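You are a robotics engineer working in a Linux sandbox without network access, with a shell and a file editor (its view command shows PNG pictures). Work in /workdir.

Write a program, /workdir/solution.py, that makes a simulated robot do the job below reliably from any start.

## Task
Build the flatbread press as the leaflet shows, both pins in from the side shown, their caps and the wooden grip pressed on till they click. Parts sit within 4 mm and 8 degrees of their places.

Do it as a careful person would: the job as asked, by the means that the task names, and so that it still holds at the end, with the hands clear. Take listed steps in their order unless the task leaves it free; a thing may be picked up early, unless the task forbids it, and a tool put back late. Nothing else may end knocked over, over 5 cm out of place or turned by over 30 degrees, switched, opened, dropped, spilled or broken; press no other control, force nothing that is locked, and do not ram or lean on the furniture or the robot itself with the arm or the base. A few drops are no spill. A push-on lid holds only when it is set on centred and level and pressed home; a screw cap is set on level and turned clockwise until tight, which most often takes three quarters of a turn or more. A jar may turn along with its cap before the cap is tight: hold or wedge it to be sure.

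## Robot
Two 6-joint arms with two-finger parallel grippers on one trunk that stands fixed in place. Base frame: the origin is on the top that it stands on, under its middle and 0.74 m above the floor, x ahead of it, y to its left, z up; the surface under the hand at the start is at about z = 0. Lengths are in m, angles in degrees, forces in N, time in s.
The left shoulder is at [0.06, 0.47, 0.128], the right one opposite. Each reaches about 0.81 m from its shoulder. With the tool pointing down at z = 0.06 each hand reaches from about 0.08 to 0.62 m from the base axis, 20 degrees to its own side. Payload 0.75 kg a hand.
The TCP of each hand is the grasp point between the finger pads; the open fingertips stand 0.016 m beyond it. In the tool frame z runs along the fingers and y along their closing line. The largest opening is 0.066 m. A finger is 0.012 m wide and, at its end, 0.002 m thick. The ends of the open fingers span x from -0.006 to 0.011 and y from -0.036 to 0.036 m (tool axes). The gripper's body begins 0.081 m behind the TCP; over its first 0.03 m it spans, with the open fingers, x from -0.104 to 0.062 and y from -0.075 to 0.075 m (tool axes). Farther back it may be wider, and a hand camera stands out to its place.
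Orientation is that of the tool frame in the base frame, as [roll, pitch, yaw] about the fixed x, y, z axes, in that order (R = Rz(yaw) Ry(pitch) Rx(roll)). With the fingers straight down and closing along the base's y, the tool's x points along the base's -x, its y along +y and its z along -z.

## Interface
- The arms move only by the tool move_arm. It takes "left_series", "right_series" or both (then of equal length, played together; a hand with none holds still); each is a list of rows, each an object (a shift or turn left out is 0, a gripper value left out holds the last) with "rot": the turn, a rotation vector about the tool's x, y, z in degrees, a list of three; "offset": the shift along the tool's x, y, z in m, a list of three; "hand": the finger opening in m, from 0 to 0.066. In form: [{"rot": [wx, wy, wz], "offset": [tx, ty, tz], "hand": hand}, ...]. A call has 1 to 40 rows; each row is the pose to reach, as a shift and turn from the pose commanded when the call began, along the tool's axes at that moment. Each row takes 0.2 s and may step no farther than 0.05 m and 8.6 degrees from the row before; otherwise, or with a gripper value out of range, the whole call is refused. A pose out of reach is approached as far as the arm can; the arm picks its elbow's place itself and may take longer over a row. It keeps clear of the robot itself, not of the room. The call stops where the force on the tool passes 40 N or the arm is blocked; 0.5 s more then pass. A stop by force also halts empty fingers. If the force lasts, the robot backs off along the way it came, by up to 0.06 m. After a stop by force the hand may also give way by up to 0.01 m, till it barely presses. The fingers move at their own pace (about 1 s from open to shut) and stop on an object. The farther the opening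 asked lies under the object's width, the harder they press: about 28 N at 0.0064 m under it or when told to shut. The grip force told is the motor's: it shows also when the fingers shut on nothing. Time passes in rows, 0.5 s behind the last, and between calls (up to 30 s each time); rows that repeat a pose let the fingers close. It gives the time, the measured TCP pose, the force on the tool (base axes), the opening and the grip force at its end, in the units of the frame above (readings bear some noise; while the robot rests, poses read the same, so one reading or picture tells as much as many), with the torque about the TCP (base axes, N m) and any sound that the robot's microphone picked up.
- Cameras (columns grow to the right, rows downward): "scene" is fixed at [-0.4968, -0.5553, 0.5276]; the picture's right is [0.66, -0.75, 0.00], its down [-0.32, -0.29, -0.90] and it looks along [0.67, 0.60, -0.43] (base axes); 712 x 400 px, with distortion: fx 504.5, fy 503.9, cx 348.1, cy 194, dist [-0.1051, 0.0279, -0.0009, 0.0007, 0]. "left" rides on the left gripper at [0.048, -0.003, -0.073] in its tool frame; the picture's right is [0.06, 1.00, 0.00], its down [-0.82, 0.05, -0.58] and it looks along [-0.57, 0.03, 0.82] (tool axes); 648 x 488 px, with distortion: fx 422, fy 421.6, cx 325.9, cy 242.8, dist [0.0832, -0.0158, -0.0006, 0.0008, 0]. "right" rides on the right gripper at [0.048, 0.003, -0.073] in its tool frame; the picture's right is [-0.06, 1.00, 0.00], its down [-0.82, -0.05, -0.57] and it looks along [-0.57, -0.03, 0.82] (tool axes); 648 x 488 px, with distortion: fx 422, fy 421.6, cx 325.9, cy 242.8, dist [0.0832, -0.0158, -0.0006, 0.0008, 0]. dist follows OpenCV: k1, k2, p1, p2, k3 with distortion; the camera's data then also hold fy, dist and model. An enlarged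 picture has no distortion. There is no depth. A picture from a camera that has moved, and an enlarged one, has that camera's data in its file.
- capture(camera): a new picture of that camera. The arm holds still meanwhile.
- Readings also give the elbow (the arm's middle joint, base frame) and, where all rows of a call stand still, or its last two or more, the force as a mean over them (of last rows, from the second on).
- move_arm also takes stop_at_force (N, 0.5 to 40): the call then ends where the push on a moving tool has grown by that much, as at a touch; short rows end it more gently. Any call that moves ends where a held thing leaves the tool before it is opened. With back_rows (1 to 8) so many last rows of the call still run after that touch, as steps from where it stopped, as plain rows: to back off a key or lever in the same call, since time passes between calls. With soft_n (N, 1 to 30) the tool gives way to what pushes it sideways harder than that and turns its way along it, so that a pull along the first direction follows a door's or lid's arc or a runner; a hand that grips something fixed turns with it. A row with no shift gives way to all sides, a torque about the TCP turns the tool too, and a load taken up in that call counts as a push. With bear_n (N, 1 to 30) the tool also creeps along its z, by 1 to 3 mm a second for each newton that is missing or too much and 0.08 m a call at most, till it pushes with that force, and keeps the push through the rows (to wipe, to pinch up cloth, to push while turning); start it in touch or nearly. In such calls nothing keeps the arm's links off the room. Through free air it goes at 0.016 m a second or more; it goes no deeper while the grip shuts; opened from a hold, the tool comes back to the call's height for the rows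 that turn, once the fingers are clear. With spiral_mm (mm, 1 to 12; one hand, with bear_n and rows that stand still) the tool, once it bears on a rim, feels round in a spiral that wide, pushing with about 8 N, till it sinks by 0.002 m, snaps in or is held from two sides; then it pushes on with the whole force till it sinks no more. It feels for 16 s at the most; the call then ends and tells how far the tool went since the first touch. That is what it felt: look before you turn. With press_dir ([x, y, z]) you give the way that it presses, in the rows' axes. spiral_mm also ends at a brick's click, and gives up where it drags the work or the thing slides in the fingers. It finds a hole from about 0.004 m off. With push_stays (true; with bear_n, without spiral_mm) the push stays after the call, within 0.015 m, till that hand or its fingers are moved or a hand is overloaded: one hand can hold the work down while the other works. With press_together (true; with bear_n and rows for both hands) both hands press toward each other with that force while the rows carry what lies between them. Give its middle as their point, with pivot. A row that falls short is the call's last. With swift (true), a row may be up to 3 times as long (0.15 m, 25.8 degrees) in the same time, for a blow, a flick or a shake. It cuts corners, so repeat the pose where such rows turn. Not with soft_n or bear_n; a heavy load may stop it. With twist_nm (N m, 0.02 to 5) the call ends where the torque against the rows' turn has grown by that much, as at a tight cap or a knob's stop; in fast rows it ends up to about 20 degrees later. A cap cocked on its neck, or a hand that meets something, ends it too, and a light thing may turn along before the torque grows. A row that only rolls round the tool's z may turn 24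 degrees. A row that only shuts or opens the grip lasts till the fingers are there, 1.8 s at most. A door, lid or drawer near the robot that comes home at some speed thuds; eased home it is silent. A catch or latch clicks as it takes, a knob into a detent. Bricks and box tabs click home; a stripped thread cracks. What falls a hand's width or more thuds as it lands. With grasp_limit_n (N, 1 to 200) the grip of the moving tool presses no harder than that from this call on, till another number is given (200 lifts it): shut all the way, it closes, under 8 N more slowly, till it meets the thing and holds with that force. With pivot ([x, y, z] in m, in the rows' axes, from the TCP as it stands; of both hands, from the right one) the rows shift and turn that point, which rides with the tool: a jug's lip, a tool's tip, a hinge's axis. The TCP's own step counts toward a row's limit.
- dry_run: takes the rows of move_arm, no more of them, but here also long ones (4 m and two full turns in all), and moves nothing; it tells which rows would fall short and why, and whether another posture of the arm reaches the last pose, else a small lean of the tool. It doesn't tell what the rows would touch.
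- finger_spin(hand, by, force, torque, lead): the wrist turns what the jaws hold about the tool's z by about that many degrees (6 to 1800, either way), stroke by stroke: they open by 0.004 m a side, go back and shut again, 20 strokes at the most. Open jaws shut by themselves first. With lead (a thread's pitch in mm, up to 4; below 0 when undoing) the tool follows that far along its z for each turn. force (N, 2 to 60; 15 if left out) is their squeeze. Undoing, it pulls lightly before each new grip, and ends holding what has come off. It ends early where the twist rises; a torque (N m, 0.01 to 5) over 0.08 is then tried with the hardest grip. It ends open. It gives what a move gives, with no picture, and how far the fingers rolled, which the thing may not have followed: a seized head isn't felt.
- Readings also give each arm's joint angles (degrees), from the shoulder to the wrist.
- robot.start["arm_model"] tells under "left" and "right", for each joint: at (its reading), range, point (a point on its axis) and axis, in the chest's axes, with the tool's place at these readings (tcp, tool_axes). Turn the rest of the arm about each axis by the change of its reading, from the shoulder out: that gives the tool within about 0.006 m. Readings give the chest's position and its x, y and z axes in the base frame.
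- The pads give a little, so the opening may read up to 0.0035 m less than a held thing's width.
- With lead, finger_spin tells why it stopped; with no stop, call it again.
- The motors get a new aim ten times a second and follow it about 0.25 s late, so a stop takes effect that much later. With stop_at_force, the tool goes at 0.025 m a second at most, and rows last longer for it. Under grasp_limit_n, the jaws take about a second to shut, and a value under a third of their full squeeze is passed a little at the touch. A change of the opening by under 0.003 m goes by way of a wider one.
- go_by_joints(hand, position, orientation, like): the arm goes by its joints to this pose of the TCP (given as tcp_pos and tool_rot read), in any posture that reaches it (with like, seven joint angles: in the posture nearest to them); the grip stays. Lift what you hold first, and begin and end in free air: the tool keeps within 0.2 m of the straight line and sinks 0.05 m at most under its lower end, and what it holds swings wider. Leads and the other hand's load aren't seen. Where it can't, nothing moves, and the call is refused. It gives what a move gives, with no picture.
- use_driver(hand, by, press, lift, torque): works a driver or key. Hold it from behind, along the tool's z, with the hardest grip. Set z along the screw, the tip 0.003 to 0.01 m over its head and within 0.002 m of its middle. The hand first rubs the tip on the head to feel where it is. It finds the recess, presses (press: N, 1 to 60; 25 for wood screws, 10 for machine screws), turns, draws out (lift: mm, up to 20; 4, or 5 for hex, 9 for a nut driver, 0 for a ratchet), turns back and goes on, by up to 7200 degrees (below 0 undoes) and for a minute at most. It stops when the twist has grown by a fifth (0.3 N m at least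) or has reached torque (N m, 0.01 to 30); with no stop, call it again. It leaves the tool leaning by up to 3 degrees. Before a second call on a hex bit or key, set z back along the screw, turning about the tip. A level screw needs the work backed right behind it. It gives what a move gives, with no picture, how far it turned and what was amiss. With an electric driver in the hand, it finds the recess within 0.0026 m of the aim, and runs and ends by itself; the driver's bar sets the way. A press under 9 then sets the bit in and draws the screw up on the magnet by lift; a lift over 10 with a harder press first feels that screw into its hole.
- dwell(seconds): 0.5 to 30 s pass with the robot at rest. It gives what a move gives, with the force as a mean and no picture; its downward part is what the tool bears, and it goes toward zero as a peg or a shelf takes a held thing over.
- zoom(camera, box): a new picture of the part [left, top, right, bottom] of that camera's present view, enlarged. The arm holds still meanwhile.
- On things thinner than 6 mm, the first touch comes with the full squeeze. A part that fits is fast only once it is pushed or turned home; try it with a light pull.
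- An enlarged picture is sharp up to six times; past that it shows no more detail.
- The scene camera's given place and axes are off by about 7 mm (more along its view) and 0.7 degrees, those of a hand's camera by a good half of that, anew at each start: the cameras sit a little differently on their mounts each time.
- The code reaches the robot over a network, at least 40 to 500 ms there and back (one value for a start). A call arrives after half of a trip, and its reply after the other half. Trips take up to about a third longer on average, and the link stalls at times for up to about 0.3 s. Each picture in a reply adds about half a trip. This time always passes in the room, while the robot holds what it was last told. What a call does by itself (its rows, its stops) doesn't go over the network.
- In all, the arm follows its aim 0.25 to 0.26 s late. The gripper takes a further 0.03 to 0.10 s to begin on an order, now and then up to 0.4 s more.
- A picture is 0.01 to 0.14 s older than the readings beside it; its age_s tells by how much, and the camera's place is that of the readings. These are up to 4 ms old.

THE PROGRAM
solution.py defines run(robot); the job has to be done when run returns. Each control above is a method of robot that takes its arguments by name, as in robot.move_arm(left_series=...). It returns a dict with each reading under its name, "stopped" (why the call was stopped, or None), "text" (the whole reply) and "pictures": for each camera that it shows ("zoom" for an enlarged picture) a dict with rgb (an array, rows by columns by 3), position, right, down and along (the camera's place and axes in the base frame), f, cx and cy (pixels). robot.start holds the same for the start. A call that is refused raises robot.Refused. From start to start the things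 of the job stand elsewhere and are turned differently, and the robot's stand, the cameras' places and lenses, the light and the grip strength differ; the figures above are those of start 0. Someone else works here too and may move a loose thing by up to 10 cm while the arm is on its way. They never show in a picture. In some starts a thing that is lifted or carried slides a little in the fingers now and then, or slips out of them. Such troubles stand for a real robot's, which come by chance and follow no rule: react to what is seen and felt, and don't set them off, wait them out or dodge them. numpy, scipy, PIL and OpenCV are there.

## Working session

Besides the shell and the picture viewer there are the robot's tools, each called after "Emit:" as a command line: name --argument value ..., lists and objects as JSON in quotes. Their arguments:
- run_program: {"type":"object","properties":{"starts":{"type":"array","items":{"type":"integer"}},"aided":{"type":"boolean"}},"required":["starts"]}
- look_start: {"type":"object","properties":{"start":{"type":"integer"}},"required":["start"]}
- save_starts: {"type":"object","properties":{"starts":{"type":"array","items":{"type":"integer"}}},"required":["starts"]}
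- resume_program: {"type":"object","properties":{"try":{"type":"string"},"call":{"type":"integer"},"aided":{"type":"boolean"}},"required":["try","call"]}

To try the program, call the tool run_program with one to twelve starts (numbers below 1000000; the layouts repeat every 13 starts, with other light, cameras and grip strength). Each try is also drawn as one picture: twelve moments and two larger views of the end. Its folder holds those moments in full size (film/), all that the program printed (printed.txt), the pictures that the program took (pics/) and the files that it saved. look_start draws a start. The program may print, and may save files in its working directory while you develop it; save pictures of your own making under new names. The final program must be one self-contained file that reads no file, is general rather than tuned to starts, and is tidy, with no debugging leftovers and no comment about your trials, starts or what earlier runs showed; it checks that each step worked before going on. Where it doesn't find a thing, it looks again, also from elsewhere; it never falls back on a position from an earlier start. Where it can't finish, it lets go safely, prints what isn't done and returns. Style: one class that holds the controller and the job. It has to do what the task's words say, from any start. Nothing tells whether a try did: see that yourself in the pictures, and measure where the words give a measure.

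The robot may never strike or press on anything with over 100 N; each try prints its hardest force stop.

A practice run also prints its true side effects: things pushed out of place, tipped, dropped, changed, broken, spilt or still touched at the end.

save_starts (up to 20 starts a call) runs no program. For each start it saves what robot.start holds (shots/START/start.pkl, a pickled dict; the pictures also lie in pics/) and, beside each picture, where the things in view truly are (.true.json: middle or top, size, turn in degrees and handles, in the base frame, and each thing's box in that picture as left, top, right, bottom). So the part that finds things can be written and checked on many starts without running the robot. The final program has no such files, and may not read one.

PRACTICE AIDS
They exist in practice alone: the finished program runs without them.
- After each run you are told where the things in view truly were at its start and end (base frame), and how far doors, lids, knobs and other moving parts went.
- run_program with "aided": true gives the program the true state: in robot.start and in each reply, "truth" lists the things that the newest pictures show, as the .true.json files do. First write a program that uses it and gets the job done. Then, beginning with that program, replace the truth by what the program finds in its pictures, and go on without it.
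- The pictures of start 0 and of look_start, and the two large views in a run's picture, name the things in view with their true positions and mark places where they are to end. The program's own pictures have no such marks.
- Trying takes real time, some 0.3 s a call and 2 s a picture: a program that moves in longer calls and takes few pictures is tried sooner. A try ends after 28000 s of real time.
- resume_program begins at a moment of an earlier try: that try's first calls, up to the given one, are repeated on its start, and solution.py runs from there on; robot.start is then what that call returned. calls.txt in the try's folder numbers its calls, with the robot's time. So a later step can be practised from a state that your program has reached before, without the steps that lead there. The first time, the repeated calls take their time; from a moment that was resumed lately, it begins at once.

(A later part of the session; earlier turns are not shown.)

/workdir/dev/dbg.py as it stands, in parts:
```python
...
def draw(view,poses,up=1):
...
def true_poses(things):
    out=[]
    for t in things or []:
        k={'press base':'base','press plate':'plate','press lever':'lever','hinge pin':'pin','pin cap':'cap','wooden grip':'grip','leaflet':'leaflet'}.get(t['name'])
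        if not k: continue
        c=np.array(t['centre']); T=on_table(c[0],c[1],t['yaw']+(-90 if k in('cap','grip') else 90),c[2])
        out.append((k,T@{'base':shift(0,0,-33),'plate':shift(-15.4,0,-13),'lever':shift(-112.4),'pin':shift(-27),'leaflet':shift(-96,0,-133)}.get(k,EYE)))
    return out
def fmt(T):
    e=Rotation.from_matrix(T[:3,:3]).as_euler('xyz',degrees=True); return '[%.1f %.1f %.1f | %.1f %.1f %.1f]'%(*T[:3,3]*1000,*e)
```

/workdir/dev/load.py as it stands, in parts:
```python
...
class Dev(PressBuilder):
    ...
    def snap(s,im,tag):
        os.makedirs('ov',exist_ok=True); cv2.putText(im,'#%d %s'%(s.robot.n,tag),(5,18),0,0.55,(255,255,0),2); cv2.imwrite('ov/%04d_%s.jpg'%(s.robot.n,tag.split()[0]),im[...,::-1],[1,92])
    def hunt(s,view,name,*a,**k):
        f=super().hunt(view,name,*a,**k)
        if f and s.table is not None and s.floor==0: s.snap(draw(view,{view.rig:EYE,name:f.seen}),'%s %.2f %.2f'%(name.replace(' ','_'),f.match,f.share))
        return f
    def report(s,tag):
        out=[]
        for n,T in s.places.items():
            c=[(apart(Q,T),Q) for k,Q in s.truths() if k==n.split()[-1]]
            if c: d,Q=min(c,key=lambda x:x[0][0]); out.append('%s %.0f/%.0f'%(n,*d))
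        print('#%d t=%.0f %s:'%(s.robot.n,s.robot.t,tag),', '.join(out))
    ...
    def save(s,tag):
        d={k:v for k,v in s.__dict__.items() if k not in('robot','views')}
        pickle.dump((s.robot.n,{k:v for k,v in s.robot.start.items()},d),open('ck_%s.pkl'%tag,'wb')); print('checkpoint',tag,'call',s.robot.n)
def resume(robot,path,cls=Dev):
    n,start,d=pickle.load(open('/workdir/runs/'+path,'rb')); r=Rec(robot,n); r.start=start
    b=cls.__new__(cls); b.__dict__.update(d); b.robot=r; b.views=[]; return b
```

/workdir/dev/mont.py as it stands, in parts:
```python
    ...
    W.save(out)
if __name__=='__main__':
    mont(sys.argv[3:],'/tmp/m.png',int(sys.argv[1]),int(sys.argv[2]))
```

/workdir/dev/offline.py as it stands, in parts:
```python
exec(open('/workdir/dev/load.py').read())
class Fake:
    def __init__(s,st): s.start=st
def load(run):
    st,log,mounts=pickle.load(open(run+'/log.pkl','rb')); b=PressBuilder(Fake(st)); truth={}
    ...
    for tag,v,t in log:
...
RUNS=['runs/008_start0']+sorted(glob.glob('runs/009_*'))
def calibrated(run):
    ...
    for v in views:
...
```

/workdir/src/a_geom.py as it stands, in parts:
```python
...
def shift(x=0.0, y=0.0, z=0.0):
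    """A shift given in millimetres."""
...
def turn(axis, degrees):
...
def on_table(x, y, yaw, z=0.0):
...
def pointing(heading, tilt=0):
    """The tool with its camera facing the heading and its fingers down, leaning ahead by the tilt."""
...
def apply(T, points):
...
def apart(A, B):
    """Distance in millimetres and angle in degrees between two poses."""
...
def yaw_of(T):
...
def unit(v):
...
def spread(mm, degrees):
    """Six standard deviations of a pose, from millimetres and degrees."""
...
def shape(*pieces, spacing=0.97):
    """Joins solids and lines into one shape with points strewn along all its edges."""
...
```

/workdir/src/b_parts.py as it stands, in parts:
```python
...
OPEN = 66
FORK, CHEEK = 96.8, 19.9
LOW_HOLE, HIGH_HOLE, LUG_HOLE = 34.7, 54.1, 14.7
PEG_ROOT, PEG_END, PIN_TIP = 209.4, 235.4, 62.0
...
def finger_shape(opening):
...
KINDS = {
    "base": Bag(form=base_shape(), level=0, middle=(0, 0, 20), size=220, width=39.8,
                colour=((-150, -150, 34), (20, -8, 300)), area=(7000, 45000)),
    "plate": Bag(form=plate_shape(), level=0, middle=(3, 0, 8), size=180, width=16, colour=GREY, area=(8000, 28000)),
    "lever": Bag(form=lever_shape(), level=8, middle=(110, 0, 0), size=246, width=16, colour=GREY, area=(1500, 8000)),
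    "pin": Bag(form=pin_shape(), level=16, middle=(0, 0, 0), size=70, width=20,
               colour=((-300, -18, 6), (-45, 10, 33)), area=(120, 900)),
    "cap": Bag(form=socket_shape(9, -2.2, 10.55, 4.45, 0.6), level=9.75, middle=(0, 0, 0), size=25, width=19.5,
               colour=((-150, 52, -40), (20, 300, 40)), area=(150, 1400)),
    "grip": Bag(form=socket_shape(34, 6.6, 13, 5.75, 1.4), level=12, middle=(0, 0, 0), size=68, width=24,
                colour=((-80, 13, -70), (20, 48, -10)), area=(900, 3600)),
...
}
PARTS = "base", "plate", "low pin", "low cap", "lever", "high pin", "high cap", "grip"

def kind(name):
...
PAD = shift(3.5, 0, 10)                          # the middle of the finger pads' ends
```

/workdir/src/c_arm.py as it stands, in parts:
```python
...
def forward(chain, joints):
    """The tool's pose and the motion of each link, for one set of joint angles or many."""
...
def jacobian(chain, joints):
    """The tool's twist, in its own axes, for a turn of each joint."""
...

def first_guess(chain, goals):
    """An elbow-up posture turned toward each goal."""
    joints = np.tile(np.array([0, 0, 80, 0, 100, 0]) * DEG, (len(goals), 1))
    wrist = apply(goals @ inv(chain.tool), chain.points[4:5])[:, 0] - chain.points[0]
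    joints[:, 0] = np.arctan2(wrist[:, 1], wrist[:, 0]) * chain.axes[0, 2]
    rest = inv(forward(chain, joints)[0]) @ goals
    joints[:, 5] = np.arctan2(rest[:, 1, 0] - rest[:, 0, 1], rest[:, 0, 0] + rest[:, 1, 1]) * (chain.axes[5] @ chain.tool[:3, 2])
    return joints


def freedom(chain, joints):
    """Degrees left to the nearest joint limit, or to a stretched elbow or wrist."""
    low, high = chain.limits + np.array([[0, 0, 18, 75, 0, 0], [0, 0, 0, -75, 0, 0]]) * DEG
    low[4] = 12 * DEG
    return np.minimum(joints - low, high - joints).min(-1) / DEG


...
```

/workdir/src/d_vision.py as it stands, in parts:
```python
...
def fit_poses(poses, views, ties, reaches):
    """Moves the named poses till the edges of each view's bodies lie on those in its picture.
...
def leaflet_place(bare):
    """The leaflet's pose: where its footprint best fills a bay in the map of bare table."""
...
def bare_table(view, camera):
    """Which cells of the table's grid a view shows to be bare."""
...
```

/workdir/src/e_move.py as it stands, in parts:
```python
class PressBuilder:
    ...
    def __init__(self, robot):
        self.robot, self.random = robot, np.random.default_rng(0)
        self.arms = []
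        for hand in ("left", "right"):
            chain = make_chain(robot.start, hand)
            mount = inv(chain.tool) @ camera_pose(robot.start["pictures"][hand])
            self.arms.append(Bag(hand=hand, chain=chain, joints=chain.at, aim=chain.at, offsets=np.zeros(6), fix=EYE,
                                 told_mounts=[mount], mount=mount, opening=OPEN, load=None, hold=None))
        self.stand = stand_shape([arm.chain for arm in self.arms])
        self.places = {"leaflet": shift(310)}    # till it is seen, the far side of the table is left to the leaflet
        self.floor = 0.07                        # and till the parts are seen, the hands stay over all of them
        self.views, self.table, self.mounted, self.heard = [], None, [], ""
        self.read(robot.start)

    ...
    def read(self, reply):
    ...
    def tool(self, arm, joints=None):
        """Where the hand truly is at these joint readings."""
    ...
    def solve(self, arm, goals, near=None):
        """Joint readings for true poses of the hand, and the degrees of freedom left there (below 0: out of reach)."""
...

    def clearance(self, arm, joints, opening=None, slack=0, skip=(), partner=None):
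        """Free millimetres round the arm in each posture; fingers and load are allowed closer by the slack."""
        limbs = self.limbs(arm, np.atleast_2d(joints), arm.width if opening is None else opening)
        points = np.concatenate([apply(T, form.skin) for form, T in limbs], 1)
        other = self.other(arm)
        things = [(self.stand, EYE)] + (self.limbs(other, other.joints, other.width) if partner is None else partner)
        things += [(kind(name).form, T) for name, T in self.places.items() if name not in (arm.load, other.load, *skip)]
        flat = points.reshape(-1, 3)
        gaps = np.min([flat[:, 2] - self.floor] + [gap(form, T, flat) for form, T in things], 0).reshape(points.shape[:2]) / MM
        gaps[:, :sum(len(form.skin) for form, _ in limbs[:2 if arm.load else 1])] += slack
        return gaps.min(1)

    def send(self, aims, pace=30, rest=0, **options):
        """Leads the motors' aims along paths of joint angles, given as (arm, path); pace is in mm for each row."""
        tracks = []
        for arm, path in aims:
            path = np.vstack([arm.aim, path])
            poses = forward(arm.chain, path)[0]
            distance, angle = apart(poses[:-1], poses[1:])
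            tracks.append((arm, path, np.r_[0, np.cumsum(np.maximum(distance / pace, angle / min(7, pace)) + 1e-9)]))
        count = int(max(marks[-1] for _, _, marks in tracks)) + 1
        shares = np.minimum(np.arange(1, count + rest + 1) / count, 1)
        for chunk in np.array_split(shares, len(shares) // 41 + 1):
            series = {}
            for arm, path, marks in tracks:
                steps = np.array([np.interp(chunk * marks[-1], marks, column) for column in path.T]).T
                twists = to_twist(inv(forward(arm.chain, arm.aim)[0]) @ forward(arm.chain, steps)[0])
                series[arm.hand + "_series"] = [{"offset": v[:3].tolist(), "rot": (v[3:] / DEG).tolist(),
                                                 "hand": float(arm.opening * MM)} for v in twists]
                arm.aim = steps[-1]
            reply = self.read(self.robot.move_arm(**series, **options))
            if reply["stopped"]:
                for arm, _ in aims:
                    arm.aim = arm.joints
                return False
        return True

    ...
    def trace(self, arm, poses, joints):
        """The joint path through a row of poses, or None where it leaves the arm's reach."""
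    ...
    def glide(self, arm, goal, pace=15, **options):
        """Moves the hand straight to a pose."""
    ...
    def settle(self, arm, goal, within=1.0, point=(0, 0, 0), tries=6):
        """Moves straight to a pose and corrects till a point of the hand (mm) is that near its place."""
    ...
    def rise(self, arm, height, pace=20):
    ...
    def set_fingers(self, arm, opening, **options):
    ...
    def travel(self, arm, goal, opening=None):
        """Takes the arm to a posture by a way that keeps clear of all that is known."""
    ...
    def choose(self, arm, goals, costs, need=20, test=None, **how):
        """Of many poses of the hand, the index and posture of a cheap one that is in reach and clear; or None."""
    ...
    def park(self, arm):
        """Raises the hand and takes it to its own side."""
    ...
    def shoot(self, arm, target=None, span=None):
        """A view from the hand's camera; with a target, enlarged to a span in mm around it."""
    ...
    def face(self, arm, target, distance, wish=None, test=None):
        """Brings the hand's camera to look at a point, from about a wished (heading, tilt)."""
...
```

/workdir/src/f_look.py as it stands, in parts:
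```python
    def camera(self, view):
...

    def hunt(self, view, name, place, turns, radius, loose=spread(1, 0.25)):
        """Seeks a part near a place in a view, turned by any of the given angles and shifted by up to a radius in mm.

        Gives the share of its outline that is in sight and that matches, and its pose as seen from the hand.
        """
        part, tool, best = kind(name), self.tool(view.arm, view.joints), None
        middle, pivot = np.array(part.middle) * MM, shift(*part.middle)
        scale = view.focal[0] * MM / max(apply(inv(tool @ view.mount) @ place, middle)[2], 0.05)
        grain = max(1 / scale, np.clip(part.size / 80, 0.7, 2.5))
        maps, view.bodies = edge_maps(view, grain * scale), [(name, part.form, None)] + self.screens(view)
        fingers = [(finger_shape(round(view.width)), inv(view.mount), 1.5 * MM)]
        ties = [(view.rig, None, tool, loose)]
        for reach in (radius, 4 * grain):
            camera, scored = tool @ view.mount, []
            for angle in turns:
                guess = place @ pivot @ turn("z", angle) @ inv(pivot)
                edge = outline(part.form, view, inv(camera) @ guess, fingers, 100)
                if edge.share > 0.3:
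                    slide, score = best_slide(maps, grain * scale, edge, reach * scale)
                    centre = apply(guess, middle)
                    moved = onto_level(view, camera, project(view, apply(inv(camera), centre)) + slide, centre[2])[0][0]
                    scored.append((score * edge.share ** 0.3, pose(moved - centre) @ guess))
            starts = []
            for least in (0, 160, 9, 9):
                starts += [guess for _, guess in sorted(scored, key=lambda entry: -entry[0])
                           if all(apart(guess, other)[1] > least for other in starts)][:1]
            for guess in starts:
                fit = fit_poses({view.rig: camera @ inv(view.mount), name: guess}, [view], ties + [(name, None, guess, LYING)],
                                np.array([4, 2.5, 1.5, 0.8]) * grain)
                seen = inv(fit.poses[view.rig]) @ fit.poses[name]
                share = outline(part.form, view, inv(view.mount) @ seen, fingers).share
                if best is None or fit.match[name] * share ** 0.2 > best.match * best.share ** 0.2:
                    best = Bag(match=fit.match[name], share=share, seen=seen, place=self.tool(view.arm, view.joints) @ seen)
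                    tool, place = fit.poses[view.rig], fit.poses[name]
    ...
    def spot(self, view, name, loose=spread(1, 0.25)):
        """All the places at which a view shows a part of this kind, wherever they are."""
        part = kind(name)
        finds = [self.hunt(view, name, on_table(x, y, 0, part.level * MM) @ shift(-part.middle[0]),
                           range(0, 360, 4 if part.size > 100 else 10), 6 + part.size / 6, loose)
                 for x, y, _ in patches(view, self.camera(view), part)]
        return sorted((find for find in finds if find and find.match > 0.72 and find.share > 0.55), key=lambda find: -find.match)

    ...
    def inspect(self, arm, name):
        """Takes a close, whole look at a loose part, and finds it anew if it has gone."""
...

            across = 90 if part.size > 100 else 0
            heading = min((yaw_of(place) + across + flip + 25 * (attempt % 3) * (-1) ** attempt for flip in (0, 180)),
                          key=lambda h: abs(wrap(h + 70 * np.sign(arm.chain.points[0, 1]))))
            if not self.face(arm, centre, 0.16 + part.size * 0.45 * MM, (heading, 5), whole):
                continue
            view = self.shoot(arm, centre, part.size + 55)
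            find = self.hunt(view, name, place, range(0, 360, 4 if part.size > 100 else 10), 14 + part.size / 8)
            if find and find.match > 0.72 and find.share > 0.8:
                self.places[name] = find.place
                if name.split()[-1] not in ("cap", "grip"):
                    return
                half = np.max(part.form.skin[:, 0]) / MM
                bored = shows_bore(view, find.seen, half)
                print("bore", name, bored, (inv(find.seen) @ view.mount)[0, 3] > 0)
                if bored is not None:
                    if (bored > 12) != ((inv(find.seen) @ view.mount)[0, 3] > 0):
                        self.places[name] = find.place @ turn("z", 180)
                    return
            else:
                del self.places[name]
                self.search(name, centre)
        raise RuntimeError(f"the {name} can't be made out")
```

```bash
cd /workdir; python3 - <<'E'
import re
p='src/b_parts.py'; s=open(p).read()
s+='''

def grasp(point, heading=0, tilt=0):
    """The tool's pose in a part's frame, with the pads round a point of it (mm)."""
    return shift(*point) @ pointing(heading, tilt) @ inv(PAD)


# Where the parts belong, in the base's frame.
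SEATS = {"plate": shift(z=20), "lever": shift(-FORK, 0, HIGH_HOLE), "grip": shift(PEG_ROOT - FORK + 34, 0, HIGH_HOLE) @ turn("z", 180)}
for hinge, hole in (("low", (FORK, 0, LOW_HOLE)), ("high", (-FORK, 0, HIGH_HOLE))):
    SEATS[hinge + " pin"] = shift(*hole) @ shift(y=-CHEEK - 8) @ turn("z", 90)
    SEATS[hinge + " cap"] = SEATS[hinge + " pin"] @ shift(PIN_TIP - 2) @ turn("z", 180)

# pads: where the fingers take the part; tilts: of the hand, the best first; nose: the point that must meet its mate;
# run_up: from where it is led to its seat; play: how far it may be from its seat once it is mounted.
HANDLING = {
    "plate": Bag(pads=(9, 0, 19), tilts=(0, -10, 10, -20), nose=(FORK, 0, LUG_HOLE), run_up=(0, 0, 45), play=spread((2, 2, 0.2), (0.2, 0.2, 2))),
    "lever": Bag(pads=(104, 0, 2), tilts=(0, -10, 10, -20), nose=(0, 0, 0), run_up=(0, 0, 45), play=spread((2, 1, 0.3), (0.3, 0.2, 3))),
    "pin": Bag(pads=(-3, 0, -3), tilts=(10, 0, -10, -20), nose=(PIN_TIP, 0, 0), run_up=(-75, 0, 0), play=spread((5, 0.4, 0.4), (0.1, 0.7, 0.7))),
    "cap": Bag(pads=(-1, 0, 1), tilts=(30, 35, 25, 40, 20, 15), nose=(9, 0, 0), run_up=(-32, 0, 0), play=spread((5, 0.5, 0.5), (20, 1, 1))),
    "grip": Bag(pads=(-8, 0, 0), tilts=(30, 35, 25, 20, 15, 10), nose=(34, 0, 0), run_up=(-46, 0, 0), play=spread((5, 0.5, 0.5), (20, 0.5, 0.5))),
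}


def handling(name):
    return HANDLING[name.split()[-1]]
'''
open(p,'w').write(s)

p='src/e_move.py'; s=open(p).read()
a=s.index("    def clearance("); b=s.index("    def send(")
s=s[:a]+'''    def clearance(self, arm, joints, opening=None, slack=0, touch=(), skip=(), partner=None):
        """Free millimetres round the arm in each posture; fingers and load get some slack, and may touch some things."""
        limbs = self.limbs(arm, np.atleast_2d(joints), arm.width if opening is None else opening)
        points = np.concatenate([apply(T, form.skin) for form, T in limbs], 1)
        tips = np.arange(points.shape[1]) < sum(len(form.skin) for form, _ in limbs[:2 if arm.load else 1])
        other = self.other(arm)
        things = [("robot", *limb) for limb in [(self.stand, EYE)] + (self.limbs(other, other.joints, other.width) if partner is None else partner)]
        things += [(name, kind(name).form, T) for name, T in self.places.items() if name not in (arm.load, *skip)]
        flat = points.reshape(-1, 3)
        gaps = [("table", flat[:, 2] - self.floor)] + [(name, gap(form, T, flat)) for name, form, T in things]
        return np.min([free.reshape(points.shape[:2]) / MM + tips * (99 if name in touch else slack) for name, free in gaps], (0, 2))

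'''+s[b:]
s=s.replace("opening=OPEN, load=None, hold=None))","opening=OPEN, load=None, hold=None, bias=EYE))")
open(p,'w').write(s)

p='src/f_look.py'; s=open(p).read()
s=s.replace("find and find.match > 0.72 and find.share > 0.55","find and find.match > part.match and find.share > 0.55")
s=s.replace("if find and find.match > 0.72 and find.share > 0.8:","if find and find.match > part.match and find.share > 0.8:")
s=s.replace('''                print("bore", name, bored, (inv(find.seen) @ view.mount)[0, 3] > 0)\n''','').replace("bored > 12","bored > 4")
open(p,'w').write(s)
p='src/b_parts.py'; s=open(p).read()
s=s.replace('size=220,','size=220, match=0.72,').replace('size=180,','size=180, match=0.72,').replace('size=246,','size=246, match=0.6,').replace('size=70,','size=70, match=0.72,').replace('size=25,','size=25, match=0.72,').replace('size=68,','size=68, match=0.72,')
open(p,'w').write(s)
E
cat > src/g_hold.py <<'E'

    def watch(self, arm, focus, span, helper=None):
        """Fits the press and what the hands hold to close pictures of a point of the base (mm).

        All places then hold for this arm as it reads; gives the share of each outline that matches.
        """
        eyes = [arm] + ([helper] if helper else [])
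        base = self.places["base"]
        views = [self.shoot(eye, apply(inv(eye.bias) @ base, np.array(focus) * MM), span) for eye in eyes]
        poses = {name: self.places[name] for name in ["base"] + self.mounted}
        ties = [("base", None, on_table(*base[:2, 3], yaw_of(base)), spread((10, 10, 0.5), (0.3, 0.3, 4)))]
        ties += [(name, "base", SEATS[name], handling(name).play) for name in self.mounted]
        bodies = [(name, kind(name).form, None) for name in poses]
        for hand in self.arms:
            poses[hand.hand] = hand.bias @ self.tool(hand)
            ties.append((hand.hand, None, self.tool(hand), spread(3, 0.5)))
            bodies.append((hand.hand, finger_shape(round(hand.width)), 1.5 * MM))
            if hand.load:
                poses[hand.load] = poses[hand.hand] @ hand.hold
                ties.append((hand.load, hand.hand, hand.hold, spread((2, 0.7, 2), (0.7, 3, 1.5))))
                bodies.append((hand.load, kind(hand.load).form, None))
        for view in views:
            view.bodies = bodies
        fit = self.fit_scene(poses, views, ties)
        frame = self.tool(arm) @ inv(fit.poses[arm.hand])
        for name in ["base"] + self.mounted:
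            self.places[name] = frame @ fit.poses[name]
        for hand in self.arms:
            hand.bias = frame @ fit.poses[hand.hand] @ inv(self.tool(hand)) if hand in eyes else hand.bias
            if hand.load:
                hand.hold = inv(fit.poses[hand.hand]) @ fit.poses[hand.load]
        return fit.match

    def fit_scene(self, poses, views, ties):
        return fit_poses(poses, views, ties, (5, 3, 2, 1.2, 0.7))

    def held(self, arm):
        """The pose of a hand's load in the base's frame."""
        return inv(self.places["base"]) @ arm.bias @ self.tool(arm) @ arm.hold

    def goal(self, arm, target):
        """The pose of the hand that puts its load at a pose in the base's frame."""
        return inv(arm.bias) @ self.places["base"] @ target @ inv(arm.hold)

    def steer(self, arm, target, within=0.5):
        nose = apply(arm.hold, np.array(handling(arm.load).nose) * MM) / MM
        return self.settle(arm, self.goal(arm, target), within, nose)

    def take(self, arm, name, grasps, costs, test=None):
        """Closes the fingers on a part that stands or lies still; gives the grasp used, or None if that failed."""
        part, back = kind(name), shift(z=-40)
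        opening = min(part.width + 18, OPEN)
        touch = ("table", name, "rest") if "pin" in name else ("table", name)

        def approachable(k, joints):
            hover, free = self.solve(arm, self.places[name] @ grasps[k] @ back, joints)
            return free > 2 and self.clearance(arm, hover, opening, 6, touch)[0] > 8 and (test is None or test(k, joints))

        for need, slack in ((16, 8), (9, 6)):
            found = self.choose(arm, self.places[name] @ grasps, costs, need, approachable, opening=opening, slack=slack, touch=touch)
            if found:
                break
        else:
            raise RuntimeError(f"the {name} lies where it can't be taken")
        chosen = grasps[found[0]]
        self.travel(arm, self.solve(arm, self.places[name] @ chosen @ back, found[1])[0], OPEN)
        self.settle(arm, self.places[name] @ chosen @ back, 3)
        view = self.shoot(arm, apply(self.places[name] @ chosen, PAD[:3, 3]), min(part.size + 30, 130))
        find = self.hunt(view, name, self.places[name], (-6, -3, 0, 3, 6), 9, least=0.1)
        if not find or find.match < part.match:
            return None
        self.places[name] = find.place
        arm.opening = opening
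        self.settle(arm, find.place @ chosen @ shift(z=-26), 1.5)
        self.settle(arm, find.place @ chosen, 0.8)
        hold = inv(self.tool(arm)) @ find.place
        self.set_fingers(arm, 0)
        if abs(arm.width - part.width + 1) > 3.5:
            self.set_fingers(arm, opening)
            self.glide(arm, self.tool(arm) @ back)
            return None
        arm.load, arm.hold = name, shift(y=-apply(hold, apply(chosen, PAD[:3, 3]))[1] / MM) @ hold
        return chosen

    def release(self, arm, margin=12):
        """Opens the fingers, and draws the hand back."""
        name = arm.load
        self.places[name] = arm.bias @ self.tool(arm) @ arm.hold
        self.set_fingers(arm, arm.width + margin)
        arm.load = None
        self.glide(arm, self.tool(arm) @ shift(z=-40))
E
python3 - <<'E'
p='/workdir/src/f_look.py'; s=open(p).read()
s=s.replace("def hunt(self, view, name, place, turns, radius, loose=spread(1, 0.25)):","def hunt(self, view, name, place, turns, radius, loose=spread(1, 0.25), least=0.3):")
s=s.replace("if edge.share > 0.3:","if edge.share > least:").replace("for least in (0, 160, 9, 9):","for angle in (0, 160, 9, 9):").replace("apart(guess, other)[1] > least","apart(guess, other)[1] > angle")
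open(p,'w').write(s)
p='/workdir/dev/load.py'; s=open(p).read()
s=s.replace("    def report(s,tag):",'''    def fit_scene(s,poses,views,ties):
        fit=super().fit_scene(poses,views,ties)
        s.snap(np.hstack([cv2.resize(draw(v,fit.poses),(648,488)) for v in views]),'watch '+' '.join('%s %.2f'%(n,m) for n,m in fit.match.items() if n not in('left','right')))
        return fit
    def true(s,name):
        c=[(apart(Q,s.places[name])[0],k,Q) for k,(n,Q) in enumerate(true_poses(s.robot.truth)) if n==name.split()[-1]]
        return min(c)[2] if c else EYE*np.nan
    def report(s,tag):''')
s=s.replace("b.robot=r; b.views=[]; return b","b.robot=r; b.views=[]\n    for a in b.arms: a.__dict__.setdefault('bias',EYE)\n    return b")
open(p,'w').write(s)
E
cat > solution.py <<'E'
exec(open('/workdir/dev/load.py').read())
def run(robot):
    b=resume(robot,'010_start3/ck_survey.pkl')
    L,R=b.arms
    print(fmt(b.places['base']), fmt(b.places['leaflet']))
    g=np.array([grasp((FORK,0,40),h) for h in (0,180)])
    ch=b.take(L,'base',g,np.zeros(2)); print('took',ch is not None,L.width,L.force, b.robot.last['text'])
    B=b.places['base']
    for T in (shift(35)@B, shift(35)@B@turn('z',25), shift(35)@B@turn('z',50), shift(35)@B@turn('z',25), shift(35)@B@turn('z',0)):
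        b.glide(L,T@inv(L.hold),10); b.settle(L,T@inv(L.hold),2,tries=2)
        b.shoot(L)
        print('want',fmt(T),'hand',fmt(b.tool(L)@L.hold),'true',fmt(b.true('base')),L.force,L.width)
    b.release(L); b.shoot(L); print(fmt(b.true('base')))
    b.inspect(L,'base'); print(fmt(b.places['base']),fmt(b.true('base')))
    b.save('site')
E
```

```text
(no output)
```

Emit:
resume_program --try "010_start3" --call 84 --aided true

```text
start 3: the program ran to its end; ended at 243 s after 38 calls; force stops 0; side effects: none; picture: runs/011_start3/film.png
truly, at the start (base frame, m): press base middle [0.191, -0.023, 0.033], turned -96.0 degrees; press plate middle [0.26, 0.329, 0.013], turned -103.0 degrees; press lever middle [0.124, -0.165, 0.008], turned -100.0 degrees; hinge pin middle [0.058, -0.276, 0.016], turned 0.0 degrees; hinge pin middle [0.122, -0.276, 0.016], turned 0.0 degrees; wooden grip middle [0.341, -0.208, 0.012], turned -97.0 degrees; pin cap middle [0.03, 0.128, 0.01], turned -42.0 degrees; pin cap middle [0.147, 0.188, 0.01], turned -20.0 degrees
truly, at the end (base frame, m): press base middle [0.219, -0.046, 0.033], turned -85.0 degrees; press plate middle [0.26, 0.329, 0.013], turned -103.0 degrees; press lever middle [0.124, -0.165, 0.008], turned -100.0 degrees; hinge pin middle [0.058, -0.276, 0.016], turned 0.0 degrees; hinge pin middle [0.122, -0.276, 0.016], turned 0.0 degrees; wooden grip middle [0.341, -0.208, 0.012], turned -97.0 degrees; pin cap middle [0.03, 0.128, 0.01], turned -42.0 degrees; pin cap middle [0.147, 0.188, 0.01], turned -20.0 degrees; leaflet middle [0.512, 0.0, 0.133], turned -93.0 degrees
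[190.8 -25.0 0.0 | 0.0 0.0 -6.1] [420.0 0.0 0.0 | 0.0 0.0 -2.0]
took True 39.800000000000004 [  5.5 -15.    0.3] t: 204.3
left_tcp_pos: [0.2923, -0.0313, 0.0489]
left_tool_rot: [177.9, 1.2, 174.0]
left_contact_force: [5.5, -15.0, 0.3]
left_mean force: [3.85, -11.42, -1.21]
left_moment: [0.19, -0.02, 0.15]
left_grip_width: 0.0398
left_grip_force: 33.1
left_joint angles: [65.9, 46.9, 0.0, 51.0, -2.1, 83.3, 60.1]
left_elbow: [0.1667, 0.234, 0.2896]
right_tcp_pos: [0.1281, -0.2491, 0.2031]
right_tool_rot: [178.2, -8.2, 166.5]
right_contact_force: [0.9, 3.1, 0.4]
right_mean force: [1.09, 3.08, 0.94]
right_moment: [-0.07, -0.02, 0.11]
right_grip_width: 0.0661
right_grip_force: 0.1
right_joint angles: [65.6, -24.6, 0.0, 119.4, 8.5, 85.0, 78.5]
right_elbow: [0.0317, -0.5347, 0.4253]
left joints allow a turn about the tool's z of: [230.0, -110.0]
chest position: [-0.0, 0.0001, 0.128]
chest axes: [[1.0, 0.0, 0.0], [0.0, 1.0, 0.0], [0.0, 0.0, 1.0]]
want [225.7 -24.3 -0.9 | 0.2 -0.5 -6.1] hand [216.5 -31.4 -0.7 | -0.8 -0.3 -6.3] true [212.0 -29.0 0.0 | 0.0 0.0 -6.0] [ -9.3 -13.2  -3.8] 40.0
want [225.7 -24.3 -0.9 | -0.0 -0.6 18.9] hand [247.9 -16.5 -2.2 | -0.0 -1.5 21.6] true [238.0 -14.0 0.0 | 0.0 0.0 20.0] [-0.7  1.6 -0.4] 40.0
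want [225.7 -24.3 -0.9 | -0.2 -0.5 44.0] hand [243.8 -15.8 -1.7 | -0.4 -1.5 45.9] true [226.0 -5.0 0.0 | 0.0 0.0 35.0] [15.3  7.8  3.5] 41.4
want [225.7 -24.3 -0.9 | -0.0 -0.6 18.9] hand [213.3 -31.6 0.3 | -0.4 0.1 17.9] true [216.0 -32.0 0.0 | 0.0 0.0 20.0] [11.7 -7.9 -0.2] 40.300000000000004
want [225.7 -24.3 -0.9 | 0.2 -0.5 -6.1] hand [213.7 -27.3 0.1 | 0.3 -0.2 -7.5] true [219.0 -46.0 0.0 | 0.0 0.0 5.0] [  8.4 -14.6   5.8] 42.3
[219.0 -46.0 0.0 | 0.0 0.0 5.0]
[218.3 -48.1 -0.3 | 0.1 0.0 4.2] [219.0 -46.0 0.0 | 0.0 0.0 5.0]
checkpoint site call 122
```

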